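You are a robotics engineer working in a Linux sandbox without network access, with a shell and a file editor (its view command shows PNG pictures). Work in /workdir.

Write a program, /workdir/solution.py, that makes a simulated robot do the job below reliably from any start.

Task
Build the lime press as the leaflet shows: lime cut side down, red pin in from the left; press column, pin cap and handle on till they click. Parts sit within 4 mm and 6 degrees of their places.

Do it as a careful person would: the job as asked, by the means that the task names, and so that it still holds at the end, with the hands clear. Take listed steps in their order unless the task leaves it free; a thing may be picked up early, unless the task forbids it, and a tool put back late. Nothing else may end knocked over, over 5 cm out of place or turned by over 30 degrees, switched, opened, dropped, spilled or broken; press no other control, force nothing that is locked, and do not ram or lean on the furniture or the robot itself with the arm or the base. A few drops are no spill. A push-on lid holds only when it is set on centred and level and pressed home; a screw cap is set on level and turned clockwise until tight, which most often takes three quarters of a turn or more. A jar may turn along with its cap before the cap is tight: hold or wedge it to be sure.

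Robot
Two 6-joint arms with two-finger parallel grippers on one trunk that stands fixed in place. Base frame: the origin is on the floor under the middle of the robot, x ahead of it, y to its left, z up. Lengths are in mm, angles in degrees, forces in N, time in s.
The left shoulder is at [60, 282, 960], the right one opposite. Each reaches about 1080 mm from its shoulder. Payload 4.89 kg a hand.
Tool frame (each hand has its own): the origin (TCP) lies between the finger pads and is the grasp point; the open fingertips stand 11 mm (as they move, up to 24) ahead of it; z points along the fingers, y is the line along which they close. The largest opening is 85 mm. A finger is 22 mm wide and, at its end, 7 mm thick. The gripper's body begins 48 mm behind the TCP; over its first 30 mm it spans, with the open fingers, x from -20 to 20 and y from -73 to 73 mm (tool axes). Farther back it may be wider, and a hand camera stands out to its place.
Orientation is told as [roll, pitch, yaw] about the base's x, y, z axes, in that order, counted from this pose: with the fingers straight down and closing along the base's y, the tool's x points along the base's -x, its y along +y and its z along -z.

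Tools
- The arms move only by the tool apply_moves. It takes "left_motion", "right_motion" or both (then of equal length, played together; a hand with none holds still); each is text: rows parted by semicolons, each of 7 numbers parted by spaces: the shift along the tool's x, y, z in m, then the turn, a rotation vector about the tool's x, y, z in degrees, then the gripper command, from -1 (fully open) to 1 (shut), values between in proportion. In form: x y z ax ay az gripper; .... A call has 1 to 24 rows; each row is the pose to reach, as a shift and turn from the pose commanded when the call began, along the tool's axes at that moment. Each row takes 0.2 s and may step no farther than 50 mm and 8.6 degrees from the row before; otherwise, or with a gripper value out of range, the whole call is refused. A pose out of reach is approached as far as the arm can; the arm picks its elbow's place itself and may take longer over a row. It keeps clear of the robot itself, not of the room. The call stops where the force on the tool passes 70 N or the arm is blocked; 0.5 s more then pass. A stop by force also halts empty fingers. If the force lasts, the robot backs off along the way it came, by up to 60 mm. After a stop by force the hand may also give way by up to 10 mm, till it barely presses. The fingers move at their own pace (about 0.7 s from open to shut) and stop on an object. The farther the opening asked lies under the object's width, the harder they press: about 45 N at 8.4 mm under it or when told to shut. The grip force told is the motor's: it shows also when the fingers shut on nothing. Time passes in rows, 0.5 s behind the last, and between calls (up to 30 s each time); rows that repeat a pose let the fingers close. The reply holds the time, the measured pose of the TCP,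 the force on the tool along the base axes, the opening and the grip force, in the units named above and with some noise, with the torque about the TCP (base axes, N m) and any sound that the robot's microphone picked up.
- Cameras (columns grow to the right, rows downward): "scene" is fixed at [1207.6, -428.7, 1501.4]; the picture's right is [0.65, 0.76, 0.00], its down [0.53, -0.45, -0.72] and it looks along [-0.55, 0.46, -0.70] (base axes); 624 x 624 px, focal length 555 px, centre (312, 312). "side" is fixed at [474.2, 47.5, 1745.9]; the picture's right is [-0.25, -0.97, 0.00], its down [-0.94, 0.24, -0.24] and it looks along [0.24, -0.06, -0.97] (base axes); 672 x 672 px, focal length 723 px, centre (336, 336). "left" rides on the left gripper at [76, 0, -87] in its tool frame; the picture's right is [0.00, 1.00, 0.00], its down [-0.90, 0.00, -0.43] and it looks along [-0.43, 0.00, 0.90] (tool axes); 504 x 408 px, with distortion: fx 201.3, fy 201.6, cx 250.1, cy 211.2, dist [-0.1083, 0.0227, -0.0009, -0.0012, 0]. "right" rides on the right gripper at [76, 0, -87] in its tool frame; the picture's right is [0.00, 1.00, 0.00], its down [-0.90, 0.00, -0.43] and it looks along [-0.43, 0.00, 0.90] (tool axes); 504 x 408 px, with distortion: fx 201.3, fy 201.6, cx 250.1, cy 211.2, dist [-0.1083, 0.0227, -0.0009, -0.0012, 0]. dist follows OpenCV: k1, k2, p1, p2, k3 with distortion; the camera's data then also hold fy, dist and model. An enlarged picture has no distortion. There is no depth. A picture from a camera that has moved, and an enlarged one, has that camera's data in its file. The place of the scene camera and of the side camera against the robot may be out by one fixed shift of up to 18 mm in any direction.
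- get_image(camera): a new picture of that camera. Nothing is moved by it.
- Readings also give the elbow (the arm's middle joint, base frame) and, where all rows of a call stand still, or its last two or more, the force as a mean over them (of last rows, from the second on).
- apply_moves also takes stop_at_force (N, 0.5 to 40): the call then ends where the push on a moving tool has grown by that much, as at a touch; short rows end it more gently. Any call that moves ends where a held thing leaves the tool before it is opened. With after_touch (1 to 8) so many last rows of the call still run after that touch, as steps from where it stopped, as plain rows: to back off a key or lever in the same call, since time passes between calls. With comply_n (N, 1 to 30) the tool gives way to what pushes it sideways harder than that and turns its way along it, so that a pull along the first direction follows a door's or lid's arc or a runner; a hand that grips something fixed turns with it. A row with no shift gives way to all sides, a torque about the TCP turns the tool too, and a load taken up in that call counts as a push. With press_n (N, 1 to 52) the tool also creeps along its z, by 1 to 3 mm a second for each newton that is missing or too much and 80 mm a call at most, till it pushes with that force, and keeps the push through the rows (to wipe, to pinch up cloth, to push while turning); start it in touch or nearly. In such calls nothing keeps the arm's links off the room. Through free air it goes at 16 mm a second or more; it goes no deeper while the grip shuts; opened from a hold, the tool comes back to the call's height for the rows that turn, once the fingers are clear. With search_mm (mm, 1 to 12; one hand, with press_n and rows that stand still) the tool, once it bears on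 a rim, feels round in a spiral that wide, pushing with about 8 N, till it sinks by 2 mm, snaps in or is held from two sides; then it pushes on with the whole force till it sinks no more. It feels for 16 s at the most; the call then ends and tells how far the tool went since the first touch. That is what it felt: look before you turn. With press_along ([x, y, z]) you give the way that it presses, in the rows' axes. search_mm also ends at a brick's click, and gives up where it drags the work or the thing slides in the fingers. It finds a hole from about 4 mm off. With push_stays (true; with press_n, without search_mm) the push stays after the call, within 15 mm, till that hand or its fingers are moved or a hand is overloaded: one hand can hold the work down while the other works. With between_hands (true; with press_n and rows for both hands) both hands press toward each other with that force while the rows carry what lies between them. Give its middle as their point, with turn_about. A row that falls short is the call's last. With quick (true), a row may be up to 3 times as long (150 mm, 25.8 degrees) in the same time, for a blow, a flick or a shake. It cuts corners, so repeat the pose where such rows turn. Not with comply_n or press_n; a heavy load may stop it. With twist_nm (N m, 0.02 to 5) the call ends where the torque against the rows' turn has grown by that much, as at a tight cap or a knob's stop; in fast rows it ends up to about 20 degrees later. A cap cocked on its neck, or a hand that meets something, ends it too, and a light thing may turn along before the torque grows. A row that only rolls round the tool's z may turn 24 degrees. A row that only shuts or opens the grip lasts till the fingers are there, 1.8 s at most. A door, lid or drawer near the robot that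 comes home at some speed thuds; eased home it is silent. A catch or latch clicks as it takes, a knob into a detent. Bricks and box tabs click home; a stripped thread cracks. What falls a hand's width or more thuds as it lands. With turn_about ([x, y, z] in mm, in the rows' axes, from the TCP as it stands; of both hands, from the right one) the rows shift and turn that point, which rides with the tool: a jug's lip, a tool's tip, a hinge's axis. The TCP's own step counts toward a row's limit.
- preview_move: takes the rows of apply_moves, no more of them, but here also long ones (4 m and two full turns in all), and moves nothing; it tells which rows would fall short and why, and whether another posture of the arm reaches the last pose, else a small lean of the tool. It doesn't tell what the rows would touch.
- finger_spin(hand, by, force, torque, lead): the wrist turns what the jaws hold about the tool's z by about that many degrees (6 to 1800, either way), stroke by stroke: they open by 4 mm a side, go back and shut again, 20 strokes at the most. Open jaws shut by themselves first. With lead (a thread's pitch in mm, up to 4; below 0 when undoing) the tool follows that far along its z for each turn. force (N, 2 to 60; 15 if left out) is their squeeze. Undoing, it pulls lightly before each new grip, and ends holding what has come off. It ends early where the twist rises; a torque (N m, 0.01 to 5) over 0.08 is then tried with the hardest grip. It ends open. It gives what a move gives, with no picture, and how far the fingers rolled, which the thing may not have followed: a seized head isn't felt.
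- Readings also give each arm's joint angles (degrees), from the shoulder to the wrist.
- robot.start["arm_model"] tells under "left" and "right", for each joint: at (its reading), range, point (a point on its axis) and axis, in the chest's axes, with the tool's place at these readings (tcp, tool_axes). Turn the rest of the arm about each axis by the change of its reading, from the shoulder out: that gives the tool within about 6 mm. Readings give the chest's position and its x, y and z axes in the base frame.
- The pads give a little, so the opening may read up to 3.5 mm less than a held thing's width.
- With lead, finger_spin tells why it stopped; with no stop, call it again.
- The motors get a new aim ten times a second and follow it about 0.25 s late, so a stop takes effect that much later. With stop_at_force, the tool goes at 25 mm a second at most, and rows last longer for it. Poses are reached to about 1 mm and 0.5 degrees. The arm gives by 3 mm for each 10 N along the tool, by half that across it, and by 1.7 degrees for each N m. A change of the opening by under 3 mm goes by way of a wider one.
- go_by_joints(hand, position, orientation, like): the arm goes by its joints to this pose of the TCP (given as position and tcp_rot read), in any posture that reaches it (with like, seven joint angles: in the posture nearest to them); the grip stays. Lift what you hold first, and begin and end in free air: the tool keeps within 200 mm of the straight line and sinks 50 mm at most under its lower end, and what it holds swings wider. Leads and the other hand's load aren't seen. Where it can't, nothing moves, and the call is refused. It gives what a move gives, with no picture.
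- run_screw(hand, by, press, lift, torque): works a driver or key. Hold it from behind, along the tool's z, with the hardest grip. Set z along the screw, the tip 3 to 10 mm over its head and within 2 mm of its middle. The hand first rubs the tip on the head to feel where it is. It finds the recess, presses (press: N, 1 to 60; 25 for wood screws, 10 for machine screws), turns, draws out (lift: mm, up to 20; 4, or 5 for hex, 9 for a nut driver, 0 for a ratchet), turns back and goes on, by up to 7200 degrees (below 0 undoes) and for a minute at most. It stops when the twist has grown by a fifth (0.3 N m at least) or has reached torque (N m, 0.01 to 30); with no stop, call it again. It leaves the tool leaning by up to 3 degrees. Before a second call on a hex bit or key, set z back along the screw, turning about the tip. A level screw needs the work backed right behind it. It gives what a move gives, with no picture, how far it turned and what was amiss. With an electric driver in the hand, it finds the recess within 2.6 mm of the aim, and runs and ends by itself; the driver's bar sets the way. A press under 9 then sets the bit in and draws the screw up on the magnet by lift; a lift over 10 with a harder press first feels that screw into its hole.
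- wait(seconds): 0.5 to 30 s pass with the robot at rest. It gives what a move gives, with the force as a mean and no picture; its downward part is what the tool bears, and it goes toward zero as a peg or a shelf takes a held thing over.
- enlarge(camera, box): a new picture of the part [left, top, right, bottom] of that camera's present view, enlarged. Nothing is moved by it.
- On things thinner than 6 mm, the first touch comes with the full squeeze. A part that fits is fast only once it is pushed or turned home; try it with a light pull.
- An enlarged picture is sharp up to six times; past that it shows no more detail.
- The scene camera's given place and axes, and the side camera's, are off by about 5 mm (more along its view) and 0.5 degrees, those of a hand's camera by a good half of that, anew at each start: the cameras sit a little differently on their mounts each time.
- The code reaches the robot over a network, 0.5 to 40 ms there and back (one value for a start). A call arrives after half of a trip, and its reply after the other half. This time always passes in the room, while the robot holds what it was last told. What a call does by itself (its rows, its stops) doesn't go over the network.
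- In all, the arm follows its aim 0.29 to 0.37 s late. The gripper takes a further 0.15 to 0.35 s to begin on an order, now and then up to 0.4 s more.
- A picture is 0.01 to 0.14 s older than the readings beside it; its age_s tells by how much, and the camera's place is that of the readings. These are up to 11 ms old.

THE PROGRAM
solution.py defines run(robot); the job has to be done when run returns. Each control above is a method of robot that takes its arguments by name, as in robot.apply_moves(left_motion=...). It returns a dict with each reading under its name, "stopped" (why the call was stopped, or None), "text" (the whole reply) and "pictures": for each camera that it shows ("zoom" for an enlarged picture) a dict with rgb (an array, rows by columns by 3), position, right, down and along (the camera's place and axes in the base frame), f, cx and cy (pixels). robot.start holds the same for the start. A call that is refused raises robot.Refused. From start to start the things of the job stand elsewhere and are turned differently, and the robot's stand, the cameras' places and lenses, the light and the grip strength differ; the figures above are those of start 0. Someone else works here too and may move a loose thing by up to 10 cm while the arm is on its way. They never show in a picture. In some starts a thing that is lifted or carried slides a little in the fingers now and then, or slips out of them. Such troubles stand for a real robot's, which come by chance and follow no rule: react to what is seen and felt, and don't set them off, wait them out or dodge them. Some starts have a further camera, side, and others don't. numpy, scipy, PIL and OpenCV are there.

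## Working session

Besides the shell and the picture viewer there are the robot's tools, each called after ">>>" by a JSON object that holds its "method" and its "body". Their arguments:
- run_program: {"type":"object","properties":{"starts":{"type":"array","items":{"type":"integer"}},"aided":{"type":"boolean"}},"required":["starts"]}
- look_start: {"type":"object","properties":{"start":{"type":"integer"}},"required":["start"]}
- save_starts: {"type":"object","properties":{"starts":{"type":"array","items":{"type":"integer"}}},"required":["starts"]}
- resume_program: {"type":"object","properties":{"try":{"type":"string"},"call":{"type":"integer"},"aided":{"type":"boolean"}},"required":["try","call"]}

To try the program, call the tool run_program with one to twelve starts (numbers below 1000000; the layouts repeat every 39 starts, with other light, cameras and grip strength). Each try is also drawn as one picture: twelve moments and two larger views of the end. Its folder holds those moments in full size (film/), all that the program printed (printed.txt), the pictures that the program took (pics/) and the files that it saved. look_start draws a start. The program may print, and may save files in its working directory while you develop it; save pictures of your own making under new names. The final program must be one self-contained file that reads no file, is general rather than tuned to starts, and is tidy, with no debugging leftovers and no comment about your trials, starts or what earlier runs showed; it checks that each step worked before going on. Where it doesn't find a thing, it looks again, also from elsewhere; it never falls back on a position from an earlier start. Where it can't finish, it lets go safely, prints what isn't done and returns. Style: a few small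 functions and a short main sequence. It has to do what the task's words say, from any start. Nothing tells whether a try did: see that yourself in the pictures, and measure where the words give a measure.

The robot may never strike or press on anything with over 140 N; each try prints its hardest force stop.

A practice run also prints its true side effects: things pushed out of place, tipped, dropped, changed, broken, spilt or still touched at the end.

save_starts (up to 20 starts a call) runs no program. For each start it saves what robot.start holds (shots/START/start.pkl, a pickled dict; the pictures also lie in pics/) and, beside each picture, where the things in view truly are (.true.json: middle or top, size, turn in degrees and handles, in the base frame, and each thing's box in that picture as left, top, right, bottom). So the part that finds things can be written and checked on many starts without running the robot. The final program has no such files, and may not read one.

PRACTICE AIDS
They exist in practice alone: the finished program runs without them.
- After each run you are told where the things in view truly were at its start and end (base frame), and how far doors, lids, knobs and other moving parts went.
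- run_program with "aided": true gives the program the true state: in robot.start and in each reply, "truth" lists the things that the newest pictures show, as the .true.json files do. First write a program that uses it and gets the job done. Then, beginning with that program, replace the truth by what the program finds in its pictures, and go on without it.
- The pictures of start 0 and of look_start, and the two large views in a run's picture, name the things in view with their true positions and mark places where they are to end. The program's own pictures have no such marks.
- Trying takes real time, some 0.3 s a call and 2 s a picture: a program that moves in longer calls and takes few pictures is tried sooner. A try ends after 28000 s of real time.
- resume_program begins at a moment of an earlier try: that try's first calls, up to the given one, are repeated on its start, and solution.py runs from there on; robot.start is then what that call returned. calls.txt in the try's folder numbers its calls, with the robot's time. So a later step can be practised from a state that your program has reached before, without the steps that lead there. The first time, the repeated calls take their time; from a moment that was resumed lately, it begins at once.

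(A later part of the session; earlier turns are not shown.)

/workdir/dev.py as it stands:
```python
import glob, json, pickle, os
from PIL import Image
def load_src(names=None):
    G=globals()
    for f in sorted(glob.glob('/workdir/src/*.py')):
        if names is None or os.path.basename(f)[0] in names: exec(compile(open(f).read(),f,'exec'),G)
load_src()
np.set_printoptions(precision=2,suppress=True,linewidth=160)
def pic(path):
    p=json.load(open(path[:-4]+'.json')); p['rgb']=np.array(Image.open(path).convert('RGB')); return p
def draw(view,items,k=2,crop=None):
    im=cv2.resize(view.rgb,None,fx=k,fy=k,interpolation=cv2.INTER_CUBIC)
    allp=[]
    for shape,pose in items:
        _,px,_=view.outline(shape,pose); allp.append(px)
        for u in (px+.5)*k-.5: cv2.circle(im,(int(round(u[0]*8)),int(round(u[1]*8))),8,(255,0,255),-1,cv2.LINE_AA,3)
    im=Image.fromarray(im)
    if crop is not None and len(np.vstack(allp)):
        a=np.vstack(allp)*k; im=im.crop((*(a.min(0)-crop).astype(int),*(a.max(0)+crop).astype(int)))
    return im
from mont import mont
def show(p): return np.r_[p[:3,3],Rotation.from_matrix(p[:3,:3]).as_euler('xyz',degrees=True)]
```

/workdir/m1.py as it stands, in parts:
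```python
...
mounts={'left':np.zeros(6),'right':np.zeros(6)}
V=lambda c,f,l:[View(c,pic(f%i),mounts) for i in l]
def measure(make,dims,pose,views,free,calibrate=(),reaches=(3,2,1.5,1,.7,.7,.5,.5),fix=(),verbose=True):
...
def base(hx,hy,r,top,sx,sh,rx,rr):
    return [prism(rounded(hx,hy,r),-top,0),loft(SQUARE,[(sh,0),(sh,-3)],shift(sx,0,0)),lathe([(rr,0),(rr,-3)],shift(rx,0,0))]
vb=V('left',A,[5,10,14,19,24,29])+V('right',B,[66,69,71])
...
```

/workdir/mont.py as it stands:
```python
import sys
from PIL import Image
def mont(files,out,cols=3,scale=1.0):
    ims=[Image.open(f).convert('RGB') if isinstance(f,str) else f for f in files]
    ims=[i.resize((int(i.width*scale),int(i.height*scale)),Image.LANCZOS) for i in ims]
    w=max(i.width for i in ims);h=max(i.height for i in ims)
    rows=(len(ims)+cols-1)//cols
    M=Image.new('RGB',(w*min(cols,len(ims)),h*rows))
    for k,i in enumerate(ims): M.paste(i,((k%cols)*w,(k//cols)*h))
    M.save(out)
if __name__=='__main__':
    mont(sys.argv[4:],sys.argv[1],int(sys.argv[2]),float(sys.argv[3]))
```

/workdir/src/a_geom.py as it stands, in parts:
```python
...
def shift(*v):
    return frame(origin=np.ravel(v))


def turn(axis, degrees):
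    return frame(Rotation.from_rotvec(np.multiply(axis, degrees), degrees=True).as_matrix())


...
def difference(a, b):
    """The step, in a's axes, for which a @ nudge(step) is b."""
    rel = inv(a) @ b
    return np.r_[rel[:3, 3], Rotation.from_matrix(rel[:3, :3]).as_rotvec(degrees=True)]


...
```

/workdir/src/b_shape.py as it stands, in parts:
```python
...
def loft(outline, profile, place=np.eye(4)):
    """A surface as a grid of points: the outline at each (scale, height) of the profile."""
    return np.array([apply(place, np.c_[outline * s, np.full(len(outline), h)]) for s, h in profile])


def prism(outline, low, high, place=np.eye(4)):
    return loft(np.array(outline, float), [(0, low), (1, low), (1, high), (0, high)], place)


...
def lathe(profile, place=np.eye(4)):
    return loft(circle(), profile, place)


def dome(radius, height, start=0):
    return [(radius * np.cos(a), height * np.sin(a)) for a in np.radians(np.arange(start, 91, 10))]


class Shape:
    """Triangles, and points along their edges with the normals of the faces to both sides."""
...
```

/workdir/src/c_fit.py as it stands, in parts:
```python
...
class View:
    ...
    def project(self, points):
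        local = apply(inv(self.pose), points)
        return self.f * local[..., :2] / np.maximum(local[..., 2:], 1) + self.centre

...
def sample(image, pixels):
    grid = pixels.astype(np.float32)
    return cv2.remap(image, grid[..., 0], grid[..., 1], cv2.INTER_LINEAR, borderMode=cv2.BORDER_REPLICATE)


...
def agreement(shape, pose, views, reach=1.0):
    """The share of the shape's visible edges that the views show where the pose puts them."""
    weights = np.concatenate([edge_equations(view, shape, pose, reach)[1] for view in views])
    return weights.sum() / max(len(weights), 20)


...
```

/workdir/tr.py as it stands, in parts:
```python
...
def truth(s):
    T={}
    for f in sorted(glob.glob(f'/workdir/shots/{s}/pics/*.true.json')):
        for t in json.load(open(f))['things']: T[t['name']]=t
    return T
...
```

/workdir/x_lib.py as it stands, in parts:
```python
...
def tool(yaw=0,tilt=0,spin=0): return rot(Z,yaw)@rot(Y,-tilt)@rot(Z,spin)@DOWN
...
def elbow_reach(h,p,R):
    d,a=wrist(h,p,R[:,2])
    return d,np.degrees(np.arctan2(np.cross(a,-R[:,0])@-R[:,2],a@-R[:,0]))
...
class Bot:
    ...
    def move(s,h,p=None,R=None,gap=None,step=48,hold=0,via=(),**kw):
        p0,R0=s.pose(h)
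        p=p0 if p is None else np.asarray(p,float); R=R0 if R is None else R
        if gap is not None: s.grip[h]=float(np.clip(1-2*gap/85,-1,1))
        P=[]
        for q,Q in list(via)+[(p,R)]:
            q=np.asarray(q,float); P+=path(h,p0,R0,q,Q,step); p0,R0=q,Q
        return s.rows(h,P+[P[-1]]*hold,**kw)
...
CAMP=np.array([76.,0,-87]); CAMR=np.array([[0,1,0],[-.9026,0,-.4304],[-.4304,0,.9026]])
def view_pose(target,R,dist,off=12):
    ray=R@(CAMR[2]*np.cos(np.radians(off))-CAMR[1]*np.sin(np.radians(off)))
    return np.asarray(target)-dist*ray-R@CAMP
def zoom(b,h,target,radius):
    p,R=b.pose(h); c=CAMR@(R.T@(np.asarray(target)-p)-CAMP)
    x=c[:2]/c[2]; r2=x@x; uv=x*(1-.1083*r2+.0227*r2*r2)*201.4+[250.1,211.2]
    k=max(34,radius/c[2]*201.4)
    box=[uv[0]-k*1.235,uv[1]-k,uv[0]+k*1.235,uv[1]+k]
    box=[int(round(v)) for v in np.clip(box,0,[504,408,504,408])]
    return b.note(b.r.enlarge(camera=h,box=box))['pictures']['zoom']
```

View /workdir/v/a.png

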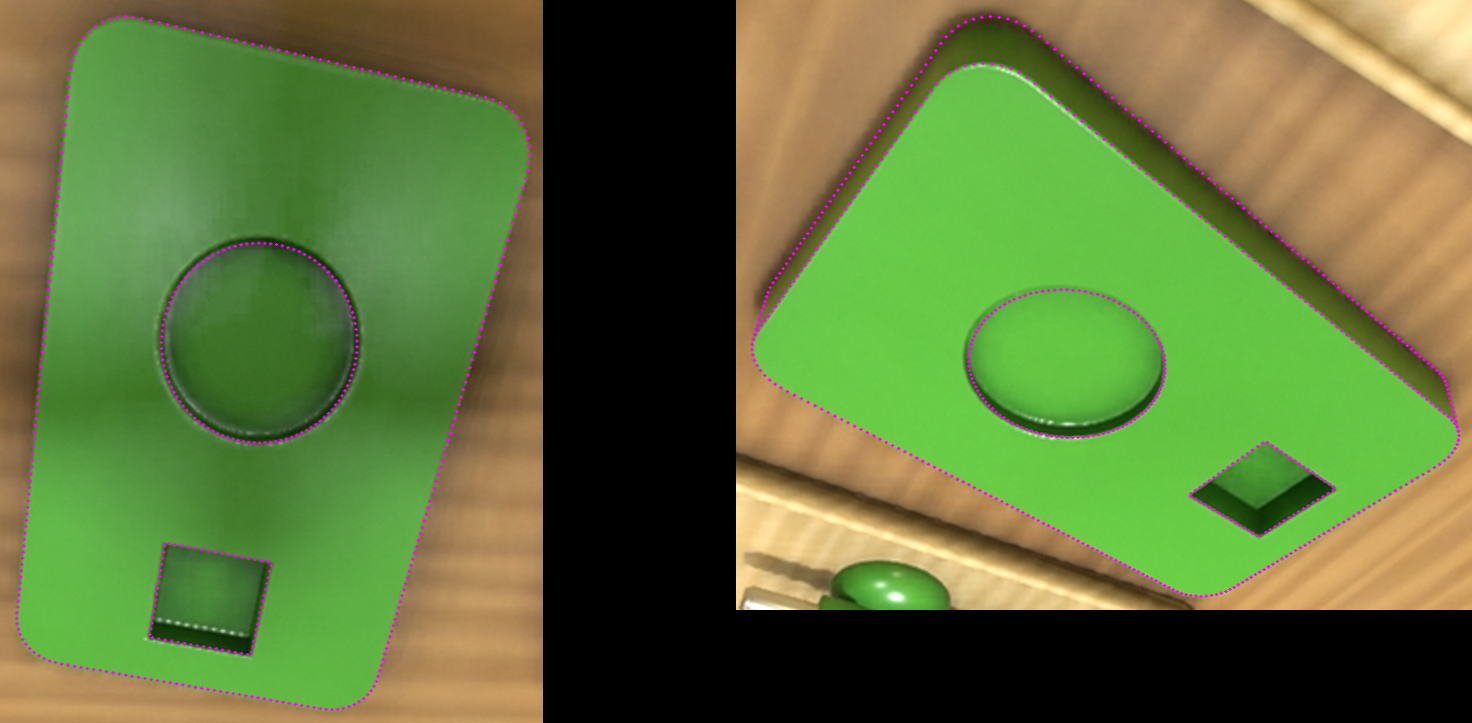

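```bash
cd /workdir; cat > m2.py <<'E'
from m1 import *
d=dict(hx=84.9,hy=54.9,r=13.9,top=17.8,sx=55.01,sh=15.7,rx=-19.01,rr=25.8)
pose=shift(803,11,757.5)@turn(Z,-11.6)
s=Shape(*base(**d))
for v in vb: print(difference(pose,fit(s,pose,[v],[15,15,15,0,0,5],reaches=(12,10,8,6,4,3,2,1,1))))
pose=fit(s,pose,vb,[10,10,5,0,0,5],reaches=(12,12,10,8,6,4,3,2),calibrate=('left','right'))
s,pose=measure(base,d,pose,vb,[5,5,5,0,0,5],('left','right'))
print(mounts); pickle.dump(mounts,open('mounts0.pkl','wb'))
for v in vb: print(difference(pose,fit(s,pose,[v],[5,5,5,0,0,5])))
E
python3 m2.py
```

```text
[-0.02 -2.11 -0.83  0.   -0.    0.32]
[ 1.75 -0.21 -0.99  0.    0.    0.5 ]
[ 0.5   0.94 -0.96 -0.   -0.    0.52]
[-0.33 -1.93 -0.82  0.    0.    0.47]
[-1.18 -1.27 -1.22  0.   -0.    0.49]
[ 1.45  0.35 -0.63 -0.   -0.    0.4 ]
[0.03 0.96 8.05 0.   0.   0.4 ]
[-0.62 -0.13  8.6  -0.   -0.    0.26]
[-1.66  0.37  8.46 -0.    0.    0.2 ]
base [802.89  10.86 757.48   0.    -0.   -11.74] {'hx': 84.56, 'hy': 54.69, 'r': 13.68, 'top': 18.11, 'sx': 54.83, 'sh': 15.42, 'rx': -19.89, 'rr': 26.01} rms 0.27 [0.71, 0.66, 0.68, 0.66, 0.71, 0.67, 0.38, 0.67, 0.43]
{'left': array([ 3.96,  0.76,  0.28,  0.02, -0.57,  0.39]), 'right': array([-3.04, -2.94,  8.8 ,  0.11,  0.61,  0.52])}
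[ 0.18 -0.15  0.28 -0.   -0.   -0.12]
[ 0.21 -0.   -0.02  0.    0.    0.12]
[-0.1  -0.2  -0.3  -0.    0.    0.16]
[-0.06 -0.13  0.12 -0.    0.   -0.07]
[ 0.14 -0.01 -0.12  0.   -0.   -0.07]
[-0.11 -0.1   0.46  0.    0.    0.03]
[-0.08  1.48 -0.34  0.    0.    0.27]
[-0.21  0.16  0.16  0.   -0.    0.19]
[-1.21  0.23  0.01 -0.   -0.   -0.02]
```

```bash
cd /workdir; cat > m2.py <<'E'
from m1 import *
d=dict(hx=84.9,hy=54.9,r=13.9,top=17.8,sx=55.01,sh=15.5,rx=-20.01,rr=26.01)
pose=shift(802.9,10.9,757.5)@turn(Z,-11.3)
s=Shape(*base(**d))
vl=vb[:6]; vr=vb[6:]+V('right',B,[16,18,21,23,27,62,64])
for v in vl+vr: print(show(v.given))
pl=fit(s,pose,vl,[10,10,5,0,0,5],reaches=(6,4,3,2,1,1,1),calibrate=('left',)); print(show(pl),mounts,[round(agreement(s,pl,[v]),2) for v in vl])
pr=fit(s,pose,vr,[10,10,5,0,0,5],reaches=(12,12,8,6,4,3,2,1,1,1),calibrate=('right',)); print(show(pr),mounts,[round(agreement(s,pr,[v]),2) for v in vr])
for v in vr: print(difference(pr,fit(s,pr,[v],[5,5,5,0,0,5])))
mont([draw(v,[(s,pr)],k=1) for v in vr[:8]],'v/a.png',4)
E
python3 m2.py
```

```text
[739.9   10.8  999.1  154.48   0.01  90.01]
[ 802.8   -51.6  1001.5   154.53    0.   -179.9 ]
[ 874.    -16.4  1016.2   154.46   -0.07 -114.21]
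[629.     9.8  967.5  129.72   0.07  90.13]
[706.5  177.4  951.2  124.56   0.02  29.92]
[ 799.6    15.5  1009.    169.77    0.17 -149.96]
[803.8  -50.5  999.4  154.4   -0.07 179.89]
[ 740.5    10.7  1002.4   154.6    -0.02   90.19]
[ 801.8    72.2  1002.3   154.55    0.04    0.24]
[ 754.1  -126.7   953.2   154.5    -0.03   89.99]
[ 606.2  -122.4   930.7   119.66    0.01   90.13]
[ 799.5  -170.    956.    154.51    0.23 -179.97]
[ 800.7  -358.9   928.4   114.38   -0.01 -179.88]
[800.8  -78.8  955.5  154.47   0.16  -0.33]
[ 524.2  -234.    949.1   119.78    0.39  149.88]
[ 634.2   -99.3  1004.1   154.25    0.15  179.9 ]
[803.05  10.65 756.88   0.    -0.   -11.5 ] {'left': array([ 3.31,  0.34, -0.04, -0.03, -0.41,  0.21]), 'right': array([0., 0., 0., 0., 0., 0.])} [np.float64(0.78), np.float64(0.67), np.float64(0.72), np.float64(0.69), np.float64(0.73), np.float64(0.66)]
[802.43  11.84 757.5    0.     0.   -11.15] {'left': array([ 3.31,  0.34, -0.04, -0.03, -0.41,  0.21]), 'right': array([ 0.4 , -1.  ,  7.97,  0.57,  0.12, -0.1 ])} [np.float64(0.66), np.float64(0.79), np.float64(0.62), np.float64(0.77), np.float64(0.7), np.float64(0.66), np.float64(0.52), np.float64(0.29), np.float64(0.42), np.float64(0.0)]
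[ 0.07  0.17 -0.34  0.    0.    0.15]
[-0.07 -0.04  0.22  0.    0.   -0.05]
[-0.06 -0.11  0.15 -0.    0.   -0.14]
[-1.05 -0.74  2.02 -0.    0.   -0.09]
[-2.52 -0.62  1.25  0.    0.   -0.07]
[-0.36 -1.47  1.96 -0.    0.    0.04]
[-0.09  0.26 -0.14  0.    0.    0.25]
[ 0.43 -0.56  0.06 -0.   -0.    0.15]
[-2.61  0.2   1.22 -0.    0.    0.52]
[-0.  0.  0.  0.  0. -0.]
```

```bash
cd /workdir; cat >> dev.py <<'E'
def ortho(view,origin,u,v,ur,vr,k=8,grid=5):
    us=np.arange(ur[0],ur[1],1/k); vs=np.arange(vr[1],vr[0],-1/k)
    P=np.asarray(origin)+us[None,:,None]*np.asarray(u)+vs[:,None,None]*np.asarray(v)
    im=sample(view.rgb,view.project(P)).copy(); ov=im.copy()
    for a in range(int(np.ceil(ur[0]/grid))*grid,int(ur[1]),grid):
        x=int(round((a-ur[0])*k)); cv2.line(ov,(x,0),(x,len(vs)),(0,255,255),1)
        if a%(2*grid)==0: cv2.putText(im,str(a),(x+1,10),0,.36,(255,0,0),1);cv2.putText(ov,str(a),(x+1,10),0,.36,(255,0,0),1)
    for a in range(int(np.ceil(vr[0]/grid))*grid,int(vr[1]),grid):
        y=int(round((vr[1]-a)*k)); cv2.line(ov,(0,y),(len(us),y),(0,255,255),1)
        if a%(2*grid)==0: cv2.putText(im,str(a),(0,y-2),0,.36,(255,0,0),1);cv2.putText(ov,str(a),(0,y-2),0,.36,(255,0,0),1)
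    return Image.fromarray(cv2.addWeighted(im,.7,ov,.3,0))
E
cat > m3.py <<'E'
from m1 import *
mounts['left'][:]=[3.31,0.34,-0.04,-0.03,-0.41,0.21]; mounts['right'][:]=[0.4,-1,7.97,0.57,0.12,-0.1]
vc=V('left',A,[34,39,44,49,54,59,64]); vl=V('right',B,[16,18,21,23,27])
if __name__=='__main__':
  C=shift(638,41,740)@turn(Z,52+90)
  x,y,z=C[:3,:3].T; o=C[:3,3]
  L=shift(859,-125,764)
  ims=[ortho(vc[4],o+15*x,y,z,(-25,25),(60,150),5),ortho(vc[6],o+15*y,-x,z,(-25,25),(60,150),5),ortho(vc[2],o+145*z,y,-x,(-25,25),(-25,25),8)]
  mont(ims,'v/b.png',3)
  mont([Image.open('v/b.png'),ortho(vl[3],[859,-130,764],X,Z,(-130,15),(-22,16),8),ortho(vl[2],[859,-125,770],X,Y,(-130,15),(-25,25),8)],'v/a.png',1)
E
python3 m3.py
```

```text
(no output)
```

View /workdir/v/a.png

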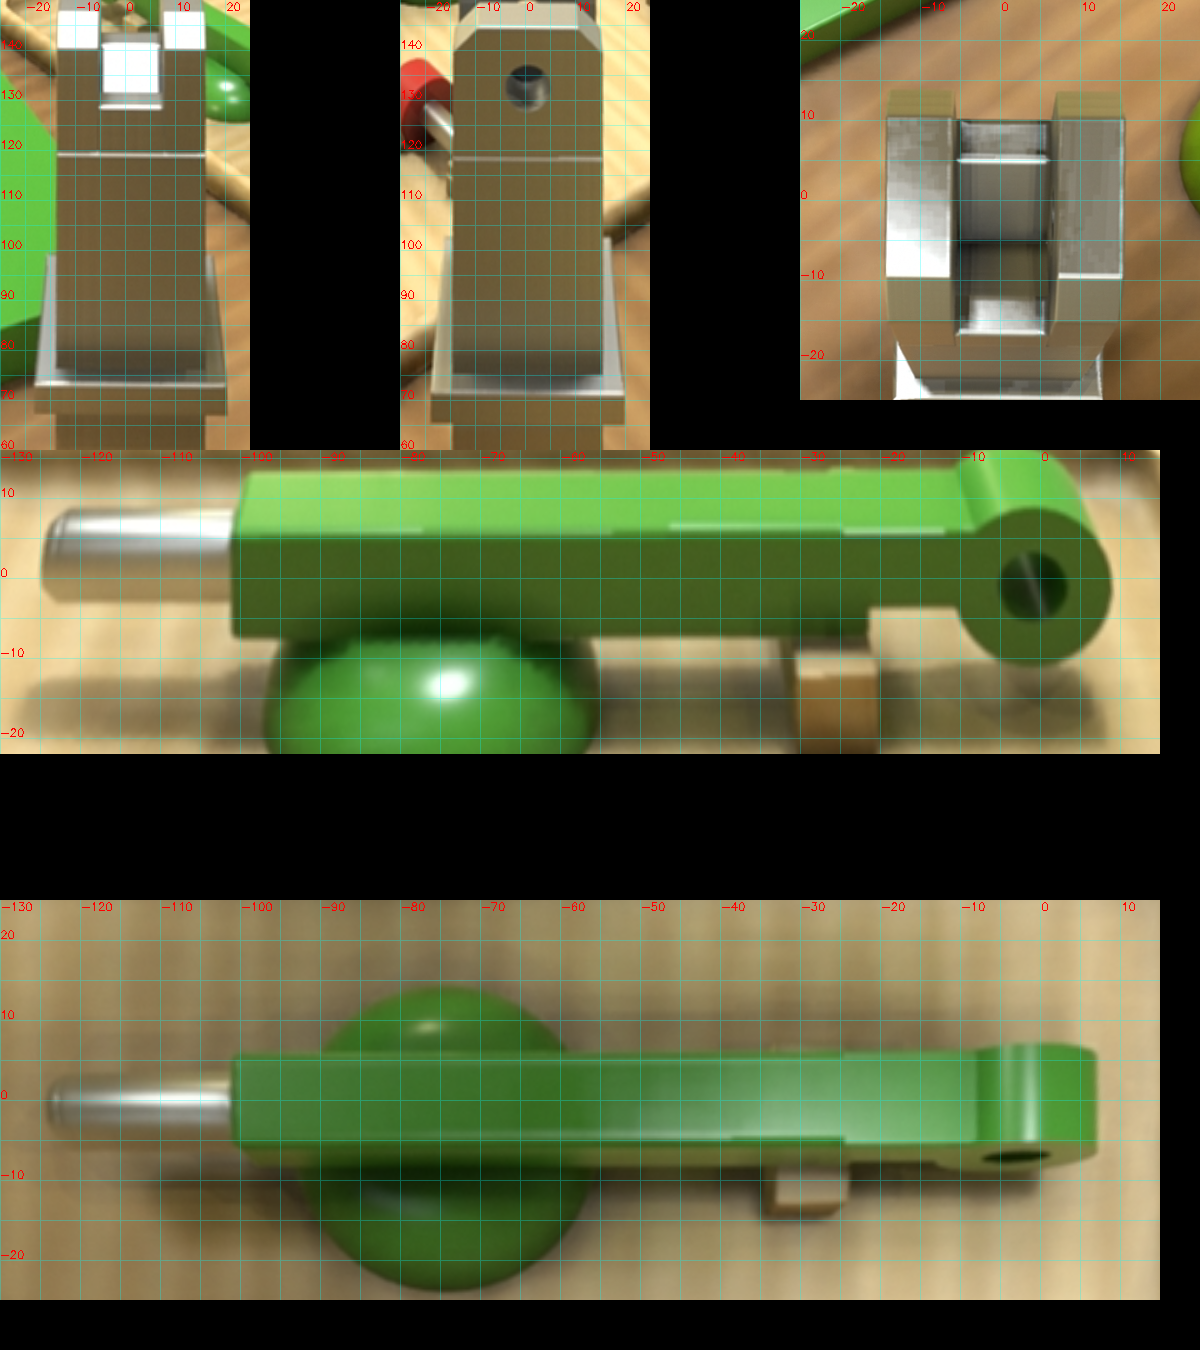

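```bash
cd /workdir; cat > m4.py <<'E'
from m3 import *
import sys
def column(h,c,c0,c1,top,ch,s,w1,w2,p,hz,hr,seam):
    cheek=[(-h,-seam),(-h,-top+ch),(-h+ch,-top),(h-ch,-top),(h,-top+ch),(h,-seam)]
    ck=np.array(cheek)-[0,-130]
    return [box((-h,h),(-h,h),(0,seam)),box((-c,c),(-c,c),(c0,c1)),prism(ck,s,h,shift(0,0,130)@ALONG_Y),prism(ck,-h,-s,shift(0,0,130)@ALONG_Y),
      box((p,h),(-s,s),(seam,w1)),box((-h,-p),(-s,s),(seam,w2)),lathe([(hr,-h),(hr,h)],shift(0,0,hz)@ALONG_Y)]
def bracket(o,i,top,rx,ro,ri,rh,aw,ah):
    return [loft(SQUARE,[(i,0),(o,0),(o,top),(i,top),(i,0)]),lathe([(ri,0),(ro,0),(ro,rh),(ri,rh),(ri,0)],shift(rx,0,0)),box((rx+ro-2,-o),(-aw,aw),(0,ah))]
def pin(hr,hl,r,l,ch):
    return [lathe([(0,-l),(r-ch,-l),(r,-l+ch),(r,0),(hr,0),(hr,hl),(0,hl)],ALONG_Y)]
def funnel(ro,ri,top,cb,br,st,bi,c0,c1):
    return [lathe([(0,0),(6,0),(br,c0),(br,cb),(ro,cb),(ro,top),(ri,top),(ri,st),(bi,st),(bi,c1),(3,1)])]
def lever(er,hr,w,b0,b1,n0,bx,sl,sr,dx,dr,dh,dz):
    return [lathe([(hr,-w),(er,-w),(er,w),(hr,w),(hr,-w)],ALONG_Y),box((bx,-20.1),(-w,w),(b0,b1)),box((-20.1,-7.1),(-w,w),(n0,b1)),
      lathe([(0,sl),(sr-1.5,sl),(sr,sl+1.5),(sr,bx)],ALONG_X),lathe(dome(dr,dh,-90),shift(dx,0,dz))]
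def cap(r,l,hr):
    return [lathe([(0,-l),(r-1,-l),(r,-l+1),(r,0),(hr,0),(4,-2),(4,-9),(0,-9)],ALONG_Y)]
def handle(r,l,er,ch,hr):
    return [lathe([(0,-l),(er,-l),(r,-l+ch),(r,-ch),(er,0),(hr,0),(5,-2),(5,-20),(0,-20)],ALONG_X)]
def beaker(ro,ri,h,rb):
    return [lathe([(0,0),(rb,0),(ro,h),(ri,h),(ri,3),(0,3)])]
def strainer(ro,ri,h,r2,fl):
    return [lathe([(0,0),(ro,0),(ro,h),(ri,h),(r2,h-1.5),(r2,fl),(0,fl)])]
def lime(r,h):
    return [lathe([(0,0)]+dome(r,h))]
e=.013
D=lambda **k:{a:b+e for a,b in k.items()}
F=[3,3,0,0,0,3]
out=[]
def go(make,d,pose,views,free=F,show_=(0,),**k):
    s,p=measure(make,d,pose,views,free,**k)
    for i in show_: out.append(draw(views[i],[(s,p)],k=1))
    return s,p
go(column,D(h=15,c=19,c0=70,c1=75.5,top=145,ch=5,s=6.2,w1=128.5,w2=128.5,p=10.3,hz=133,hr=4.4,seam=118.5),shift(638,41,740)@turn(Z,142),vc,show_=(0,4),reaches=(1.5,1,1,.7,.7,.5,.5))
go(bracket,D(o=19.5,i=15.5,top=34,rx=-75,ro=31.5,ri=25.5,rh=10,aw=9,ah=10),shift(732,260,745)@turn(Z,188)@shift(43.5,0,0),V('left',A,[69,74,79,84,89]),show_=(2,))
go(pin,D(hr=11,hl=14,r=4,l=42,ch=1.5),shift(702,175,756),V('left',A,[93,98,103])+V('left',B,[2]),show_=(3,))
go(funnel,D(ro=29,ri=25.8,top=32,cb=20,br=24.5,st=24,bi=22,c0=9,c1=11),shift(952,211,740),V('left',B,[5,7,10,12]),[3,3,0,2,2,0],show_=(1,3))
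go(lever,D(er=10,hr=4.3,w=5.7,b0=-7,b1=7,n0=-3,bx=-100,sl=-124,sr=5,dx=-75,dr=21,dh=7,dz=-11),shift(857.5,-125,763),vl,[3,3,1,0,0,3],show_=(1,3),calibrate=('right',))
print(mounts)
go(cap,D(r=11,l=16,hr=5.5),shift(674,-127,756),V('right',B,[29,32,34,37]),show_=(0,))
go(handle,D(r=12,l=70,er=10,ch=3,hr=6.5),shift(737,-185,757),V('right',B,[39,42,44]),show_=(0,))
go(beaker,D(ro=24.5,ri=22,h=52,rb=24.5),shift(814,-309,740),V('right',B,[47,49,52]),[3,3,0,0,0,0],show_=(1,))
go(strainer,D(ro=25,ri=22.5,h=16,r2=21.5,fl=10),shift(706,-361,740),V('right',B,[54,57,59]),[3,3,0,0,0,0],show_=(2,))
go(lime,D(r=21,h=22),shift(635,-40,740),V('right',B,[62,64]),[3,3,0,0,0,0],show_=(0,))
mont(out[:12],'v/a.png',4)
E
python3 m4.py
```

```text
column [637.69  40.17 740.     0.     0.   141.93] {'h': 14.96, 'c': 18.75, 'c0': 69.91, 'c1': 75.21, 'top': 144.89, 'ch': 4.86, 's': 6.28, 'w1': 128.23, 'w2': 128.49, 'p': 9.65, 'hz': 133.38, 'hr': 4.13, 'seam': 118.25} rms 0.24 [0.41, 0.4, 0.36, 0.49, 0.51, 0.66, 0.59]
bracket [ 688.87  253.37  745.     -0.      0.   -172.57] {'o': 19.42, 'i': 15.51, 'top': 33.5, 'rx': -75.27, 'ro': 32.02, 'ri': 26.34, 'rh': 10.84, 'aw': 8.89, 'ah': 11.48} rms 0.19 [0.65, 0.61, 0.66, 0.68, 0.72]
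pin [701.88 174.43 756.     0.     0.     0.21] {'hr': 10.78, 'hl': 13.3, 'r': 3.98, 'l': 41.67, 'ch': 1.77} rms 0.17 [0.73, 0.5, 0.54, 0.65]
funnel [952.   210.69 740.     0.1    0.03   0.  ] {'ro': 29.7, 'ri': 26.71, 'top': 31.96, 'cb': 22.05, 'br': 25.79, 'st': 24.83, 'bi': 22.04, 'c0': 11.97, 'c1': 12.25} rms 0.12 [0.8, 0.79, 0.82, 0.78]
lever [ 858.31 -124.72  764.22   -0.     -0.     -0.09] {'er': 9.95, 'hr': 4.16, 'w': 5.93, 'b0': -6.25, 'b1': 6.92, 'n0': -2.5, 'bx': -101.24, 'sl': -125.53, 'sr': 5.08, 'dx': -75.92, 'dr': 21.59, 'dh': 2.86, 'dz': -15.97} rms 0.20 [0.63, 0.52, 0.56, 0.61, 0.6]
{'left': array([ 3.31,  0.34, -0.04, -0.03, -0.41,  0.21]), 'right': array([ 0.92, -0.7 ,  5.18,  0.35,  0.  ,  0.01])}
cap [ 673.72 -127.04  756.     -0.      0.      0.28] {'r': 11.21, 'l': 15.91, 'hr': 5.35} rms 0.18 [0.66, 0.55, 0.75, 0.37]
handle [ 736.83 -184.41  757.     -0.      0.     -0.16] {'r': 12.09, 'l': 68.9, 'er': 11.03, 'ch': 3.22, 'hr': 6.38} rms 0.16 [0.76, 0.78, 0.45]
beaker [ 813.38 -308.9   740.     -0.     -0.     -0.  ] {'ro': 25.14, 'ri': 22.78, 'h': 53.05, 'rb': 25.17} rms 0.18 [0.6, 0.69, 0.54]
strainer [ 705.7 -361.2  740.     0.     0.     0. ] {'ro': 26.12, 'ri': 22.18, 'h': 16.86, 'r2': 22.7, 'fl': 10.37} rms 0.19 [0.74, 0.72, 0.46]
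lime [634.39 -38.48 740.    -0.     0.    -0.  ] {'r': 21.46, 'h': 25.25} rms 0.15 [0.57, 0.76]
```

View /workdir/v/a.png

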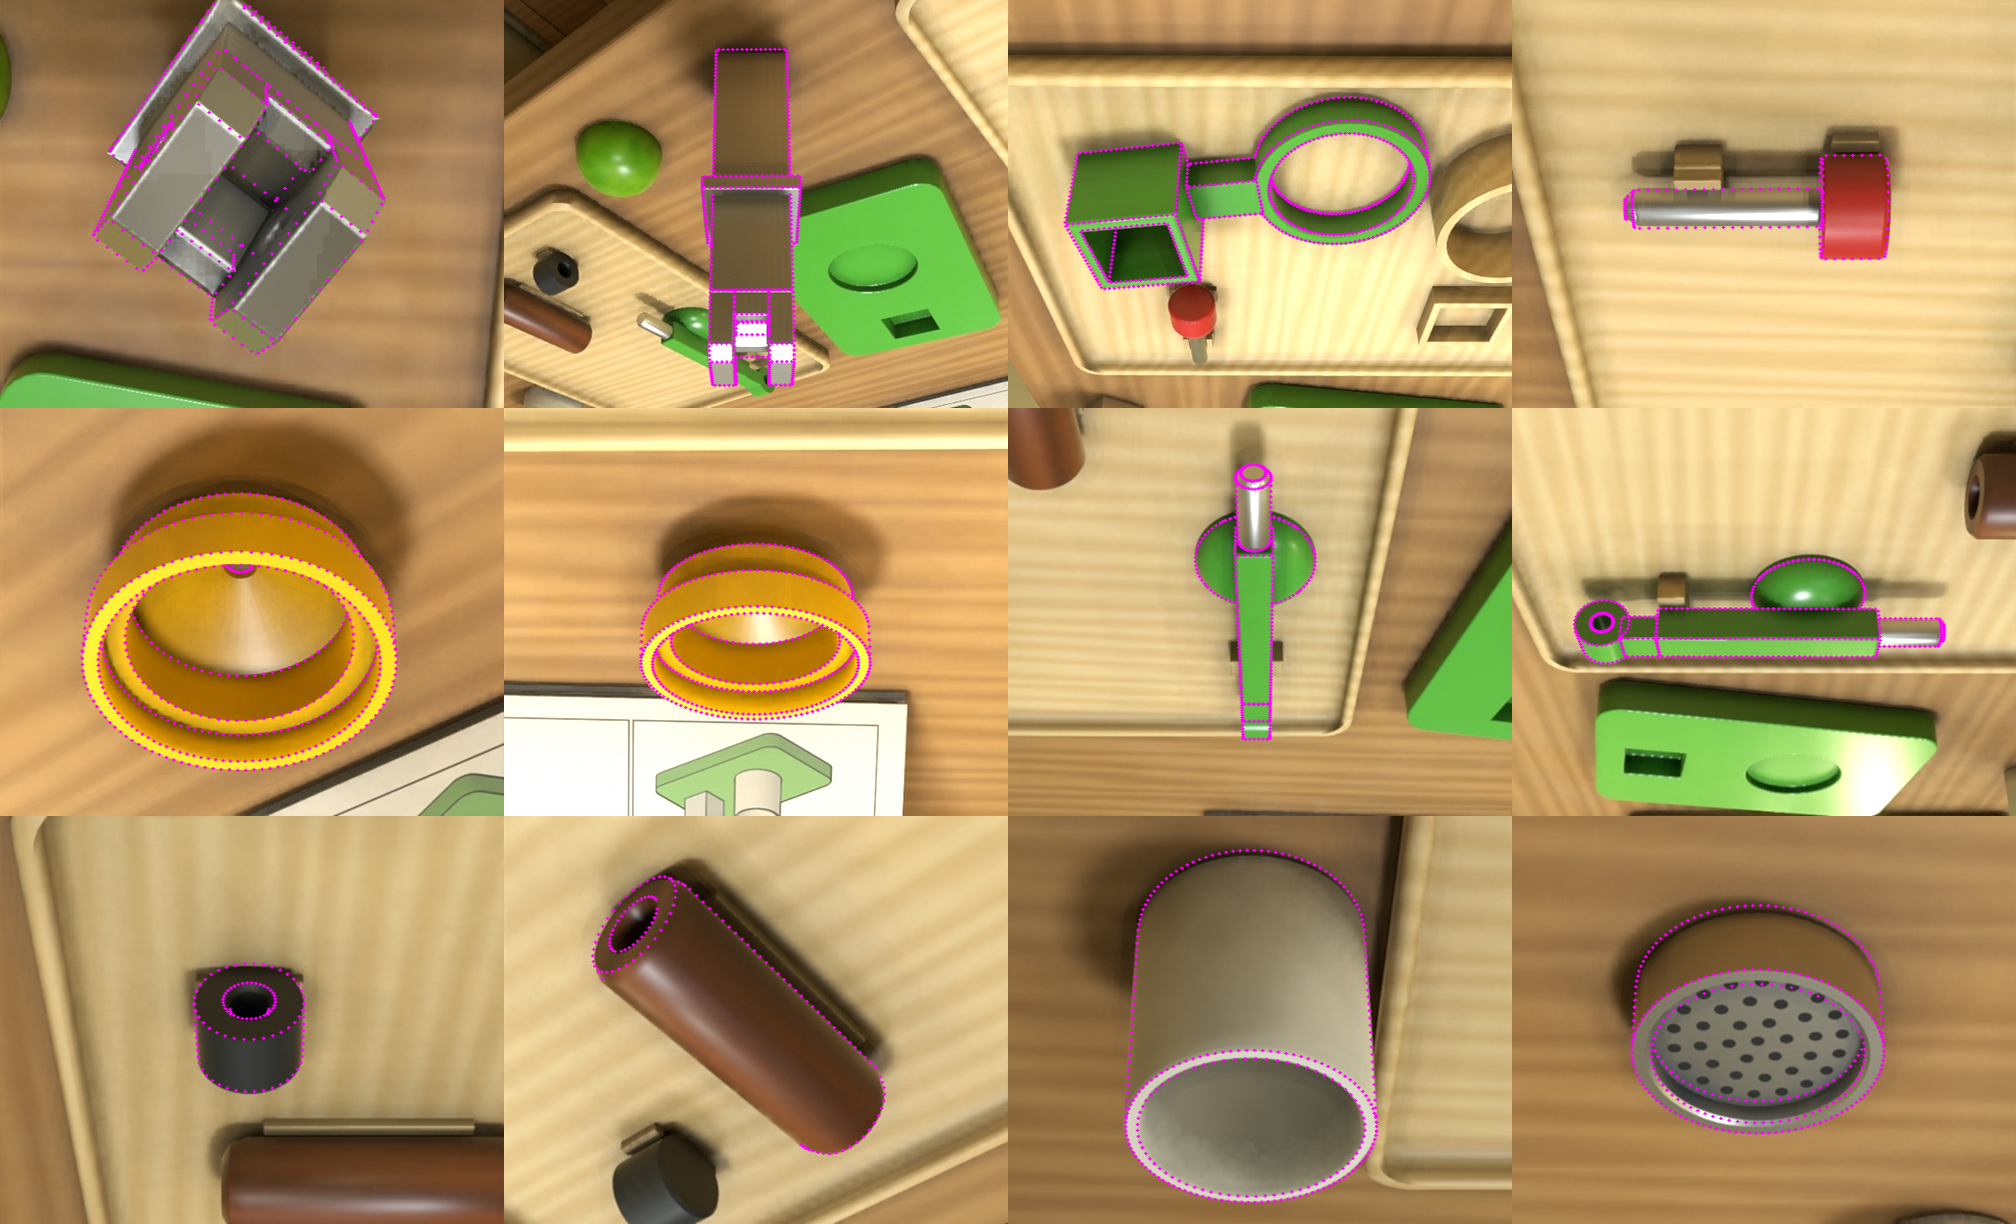

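```bash
cd /workdir; cat x_lib.py > solution.py; cat >> solution.py <<'E'
def run(robot):
    b=Bot(robot); t0=time.time(); log=[]
    c=np.array(b.truth['press base']['centre'])+[0,0,8]
    for h,y in (('left',200),('right',-250)):
        for cx,tilt in ((540,0),(660,8),(740,18)):
            R=tool(0,tilt); p=np.array([cx,y,1160.])-R@CAMP
            b.move(h,p,R,hold=1); print(h,p,elbow_reach(h,p,R))
            log.append(('survey',h,robot.enlarge(camera=h,box=[100,0,404,240])['pictures']['zoom']))
        for yaw,tilt,dist in [(-90,0,260),(0,0,260),(0,0,200),(0,0,360),(0,30,280),(90,25,260),(90,0,260),(120,-10,260)] if h=='left' else [(90,0,260),(0,0,260),(0,0,200),(0,0,360),(0,30,280),(-90,25,260),(-90,0,260),(-120,-10,260)]:
            R=tool(yaw,tilt); p=view_pose(c,R,dist); p[2]=max(p[2],915)
            d,j7=elbow_reach(h,p,R)
            if d>790 or abs(j7)>165: print('skip',h,yaw,tilt,d,j7); continue
            b.move(h,p,R,hold=2)
            log.append(('base',h,zoom(b,h,c,100)))
        b.move(h,[500,420 if h=='left' else -420,1100],tool())
    pickle.dump(log,open('log.pkl','wb'))
    print(time.time()-t0)
E
```

```text
(no output)
```

>>> {"method": "run_program", "body": {"starts": [0,30,21], "aided": true}}

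```text
start 0: the program ran to its end; ended at 45 s after 36 calls; force stops 0; side effects: none; picture: runs/008_start0/film.png
truly, at the start (base frame, mm): press base middle [803.0, 11.0, 749.0], turned -101.0 degrees; juice beaker middle [814.0, -309.0, 766.0], turned -137.0 degrees; ring bracket middle [732.0, 260.0, 762.0], turned 98.0 degrees; press funnel middle [952.0, 211.0, 756.0], turned -95.0 degrees; press strainer middle [706.0, -361.0, 748.0], turned -83.0 degrees; key lime half middle [635.0, -40.0, 751.0], turned -61.0 degrees; press lever middle [801.0, -125.0, 759.0], turned -90.0 degrees; pivot pin middle [702.0, 161.0, 756.0], turned 90.0 degrees; press column middle [638.0, 41.0, 812.0], turned 52.0 degrees; pin cap middle [674.0, -135.0, 756.0], turned 92.0 degrees; lever handle middle [702.0, -185.0, 757.0], turned -90.0 degrees; left press parts tray middle [762.0, 210.0, 754.0], turned -90.0 degrees; right press parts tray middle [762.0, -180.0, 748.0], turned -90.0 degrees
truly, at the end (base frame, mm): press base middle [803.0, 11.0, 749.0], turned -101.0 degrees; juice beaker middle [814.0, -309.0, 766.0], turned -137.0 degrees; ring bracket middle [732.0, 260.0, 762.0], turned 98.0 degrees; press funnel middle [952.0, 211.0, 756.0], turned -95.0 degrees; press strainer middle [706.0, -361.0, 748.0], turned -83.0 degrees; key lime half middle [635.0, -40.0, 751.0], turned -61.0 degrees; press lever middle [801.0, -125.0, 759.0], turned -90.0 degrees; pivot pin middle [702.0, 161.0, 756.0], turned 90.0 degrees; press column middle [638.0, 41.0, 812.0], turned 52.0 degrees; pin cap middle [674.0, -135.0, 756.0], turned 92.0 degrees; lever handle middle [702.0, -185.0, 757.0], turned -90.0 degrees; right press parts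 tray middle [762.0, -180.0, 748.0], turned -90.0 degrees
left [ 616.  200. 1073.] (np.float64(599.1588579338016), np.float64(8.608334216557997))
left [ 747.36843301  200.         1084.42383369] (np.float64(675.3955427619669), np.float64(7.3015435371456))
left [ 839.16477375  200.         1100.74337465] (np.float64(716.3768860161143), np.float64(6.526535659486954))
skip left 0 0 790.3385308435577 19.90682521393933
skip left 90 25 850.6831557697344 121.56696006510946
right [ 616. -250. 1073.] (np.float64(585.5659754722487), np.float64(-3.645888289670481))
right [ 747.36843301 -250.         1084.42383369] (np.float64(662.9439379202729), np.float64(-3.078506777684599))
right [ 839.16477375 -250.         1100.74337465] (np.float64(704.4368337846438), np.float64(-2.7464626699684427))
skip right 0 0 798.8694976364435 -20.429805748343338
skip right 0 0 800.5648777281568 -21.31833900286757
skip right -90 25 864.3215304882121 -122.7975209448744
97.6155002117157

start 30: the program ran to its end; ended at 54 s after 46 calls; force stops 0; side effects: none; picture: runs/008_start30/film.png
truly, at the start (base frame, mm): press base middle [559.0, -82.0, 749.0], turned 102.0 degrees; juice beaker middle [605.0, -464.0, 766.0], turned 20.0 degrees; ring bracket middle [608.0, 280.0, 757.0], turned 119.0 degrees; press funnel middle [769.0, 9.0, 757.0], turned -55.0 degrees; press strainer middle [785.0, -287.0, 748.0], turned 116.0 degrees; key lime half middle [643.0, -318.0, 756.0], turned -177.0 degrees; press lever middle [651.0, -225.0, 759.0], turned -90.0 degrees; pivot pin middle [552.0, 61.0, 756.0], turned 90.0 degrees; press column middle [615.0, 83.0, 817.0], turned 129.0 degrees; pin cap middle [524.0, -235.0, 756.0], turned 93.0 degrees; lever handle middle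 [552.0, -285.0, 757.0], turned -90.0 degrees; right press parts tray middle [612.0, -280.0, 748.0], turned -90.0 degrees; left press parts tray middle [612.0, 110.0, 754.0], turned -90.0 degrees
truly, at the end (base frame, mm): press base middle [559.0, -82.0, 749.0], turned 102.0 degrees; juice beaker middle [605.0, -464.0, 766.0], turned 20.0 degrees; ring bracket middle [608.0, 280.0, 757.0], turned 119.0 degrees; press funnel middle [769.0, 9.0, 757.0], turned -55.0 degrees; press strainer middle [785.0, -287.0, 748.0], turned 116.0 degrees; key lime half middle [643.0, -318.0, 756.0], turned -177.0 degrees; press lever middle [651.0, -225.0, 759.0], turned -90.0 degrees; pivot pin middle [552.0, 61.0, 756.0], turned 90.0 degrees; press column middle [615.0, 83.0, 817.0], turned 129.0 degrees; pin cap middle [524.0, -235.0, 756.0], turned 93.0 degrees; lever handle middle [552.0, -285.0, 757.0], turned -90.0 degrees; right press parts tray middle [612.0, -280.0, 748.0], turned -90.0 degrees
left [ 616.  200. 1073.] (np.float64(599.1588579338016), np.float64(8.608334216557997))
left [ 747.36843301  200.         1084.42383369] (np.float64(675.3955427619669), np.float64(7.3015435371456))
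left [ 839.16477375  200.         1100.74337465] (np.float64(716.3768860161143), np.float64(6.526535659486954))
right [ 616. -250. 1073.] (np.float64(585.5659754722487), np.float64(-3.645888289670481))
right [ 747.36843301 -250.         1084.42383369] (np.float64(662.9439379202729), np.float64(-3.078506777684599))
right [ 839.16477375 -250.         1100.74337465] (np.float64(704.4368337846438), np.float64(-2.7464626699684427))
116.0372862815857

start 21: the program ran to its end; ended at 51 s after 42 calls; force stops 0; side effects: none; picture: runs/008_start21/film.png
truly, at the start (base frame, mm): press base middle [753.0, 25.0, 749.0], turned -92.0 degrees; juice beaker middle [877.0, -171.0, 766.0], turned 54.0 degrees; ring bracket middle [664.0, 250.0, 762.0], turned -90.0 degrees; press funnel middle [673.0, 378.0, 756.0], turned 109.0 degrees; press strainer middle [829.0, -307.0, 748.0], turned -89.0 degrees; key lime half middle [607.0, -16.0, 751.0], turned -86.0 degrees; press lever middle [751.0, -125.0, 759.0], turned -90.0 degrees; pivot pin middle [652.0, 161.0, 756.0], turned 90.0 degrees; press column middle [594.0, 81.0, 812.0], turned 41.0 degrees; pin cap middle [624.0, -135.0, 756.0], turned 94.0 degrees; lever handle middle [652.0, -185.0, 757.0], turned -90.0 degrees; right press parts tray middle [712.0, -180.0, 748.0], turned -90.0 degrees; left press parts tray middle [712.0, 210.0, 754.0], turned -90.0 degrees
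truly, at the end (base frame, mm): press base middle [753.0, 25.0, 749.0], turned -92.0 degrees; juice beaker middle [877.0, -171.0, 766.0], turned 54.0 degrees; ring bracket middle [664.0, 250.0, 762.0], turned -90.0 degrees; press funnel middle [673.0, 378.0, 756.0], turned 109.0 degrees; press strainer middle [829.0, -307.0, 748.0], turned -89.0 degrees; key lime half middle [607.0, -16.0, 751.0], turned -86.0 degrees; press lever middle [751.0, -125.0, 759.0], turned -90.0 degrees; pivot pin middle [652.0, 161.0, 756.0], turned 90.0 degrees; press column middle [594.0, 81.0, 812.0], turned 41.0 degrees; pin cap middle [624.0, -135.0, 756.0], turned 94.0 degrees; lever handle middle [652.0, -185.0, 757.0], turned -90.0 degrees; right press parts tray middle [712.0, -180.0, 748.0], turned -90.0 degrees
left [ 616.  200. 1073.] (np.float64(599.1588579338016), np.float64(8.608334216557997))
left [ 747.36843301  200.         1084.42383369] (np.float64(675.3955427619669), np.float64(7.3015435371456))
left [ 839.16477375  200.         1100.74337465] (np.float64(716.3768860161143), np.float64(6.526535659486954))
skip left 90 25 803.7597138023192 122.39628462176026
right [ 616. -250. 1073.] (np.float64(585.5659754722487), np.float64(-3.645888289670481))
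right [ 747.36843301 -250.         1084.42383369] (np.float64(662.9439379202729), np.float64(-3.078506777684599))
right [ 839.16477375 -250.         1100.74337465] (np.float64(704.4368337846438), np.float64(-2.7464626699684427))
skip right -90 25 836.0297347680786 -125.25489996029872
111.21375966072083
```

```bash
cd /workdir; ls -la runs/008*/ | head -20; ls runs
```

```text
runs/008_start0/:
total 11436
drwxr-xr-x  4 agent agent     4096 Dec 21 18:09 .
drwxr-xr-x 10 agent agent     4096 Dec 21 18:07 ..
-rw-r--r--  1 agent agent      707 Jan  1  1970 calls.txt
drwxr-xr-x  2 agent agent     4096 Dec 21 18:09 film
-rw-r--r--  1 agent agent  1179868 Jan  1  1970 film.png
-rw-r--r--  1 agent agent 10493662 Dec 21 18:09 log.pkl
drwxr-xr-x  2 agent agent     4096 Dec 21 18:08 pics
-rw-r--r--  1 agent agent      909 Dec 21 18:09 printed.txt
-rw-r--r--  1 agent agent     5099 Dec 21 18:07 solution.py

runs/008_start21/:
total 13312
drwxr-xr-x  4 agent agent     4096 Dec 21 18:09 .
drwxr-xr-x 10 agent agent     4096 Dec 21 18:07 ..
-rw-r--r--  1 agent agent      827 Jan  1  1970 calls.txt
drwxr-xr-x  2 agent agent     4096 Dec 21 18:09 film
-rw-r--r--  1 agent agent  1246280 Jan  1  1970 film.png
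-rw-r--r--  1 agent agent 12345454 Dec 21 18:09 log.pkl
003_start0
004_start1
005_start0
006_start0
007_start0
008_start0
008_start21
008_start30
```

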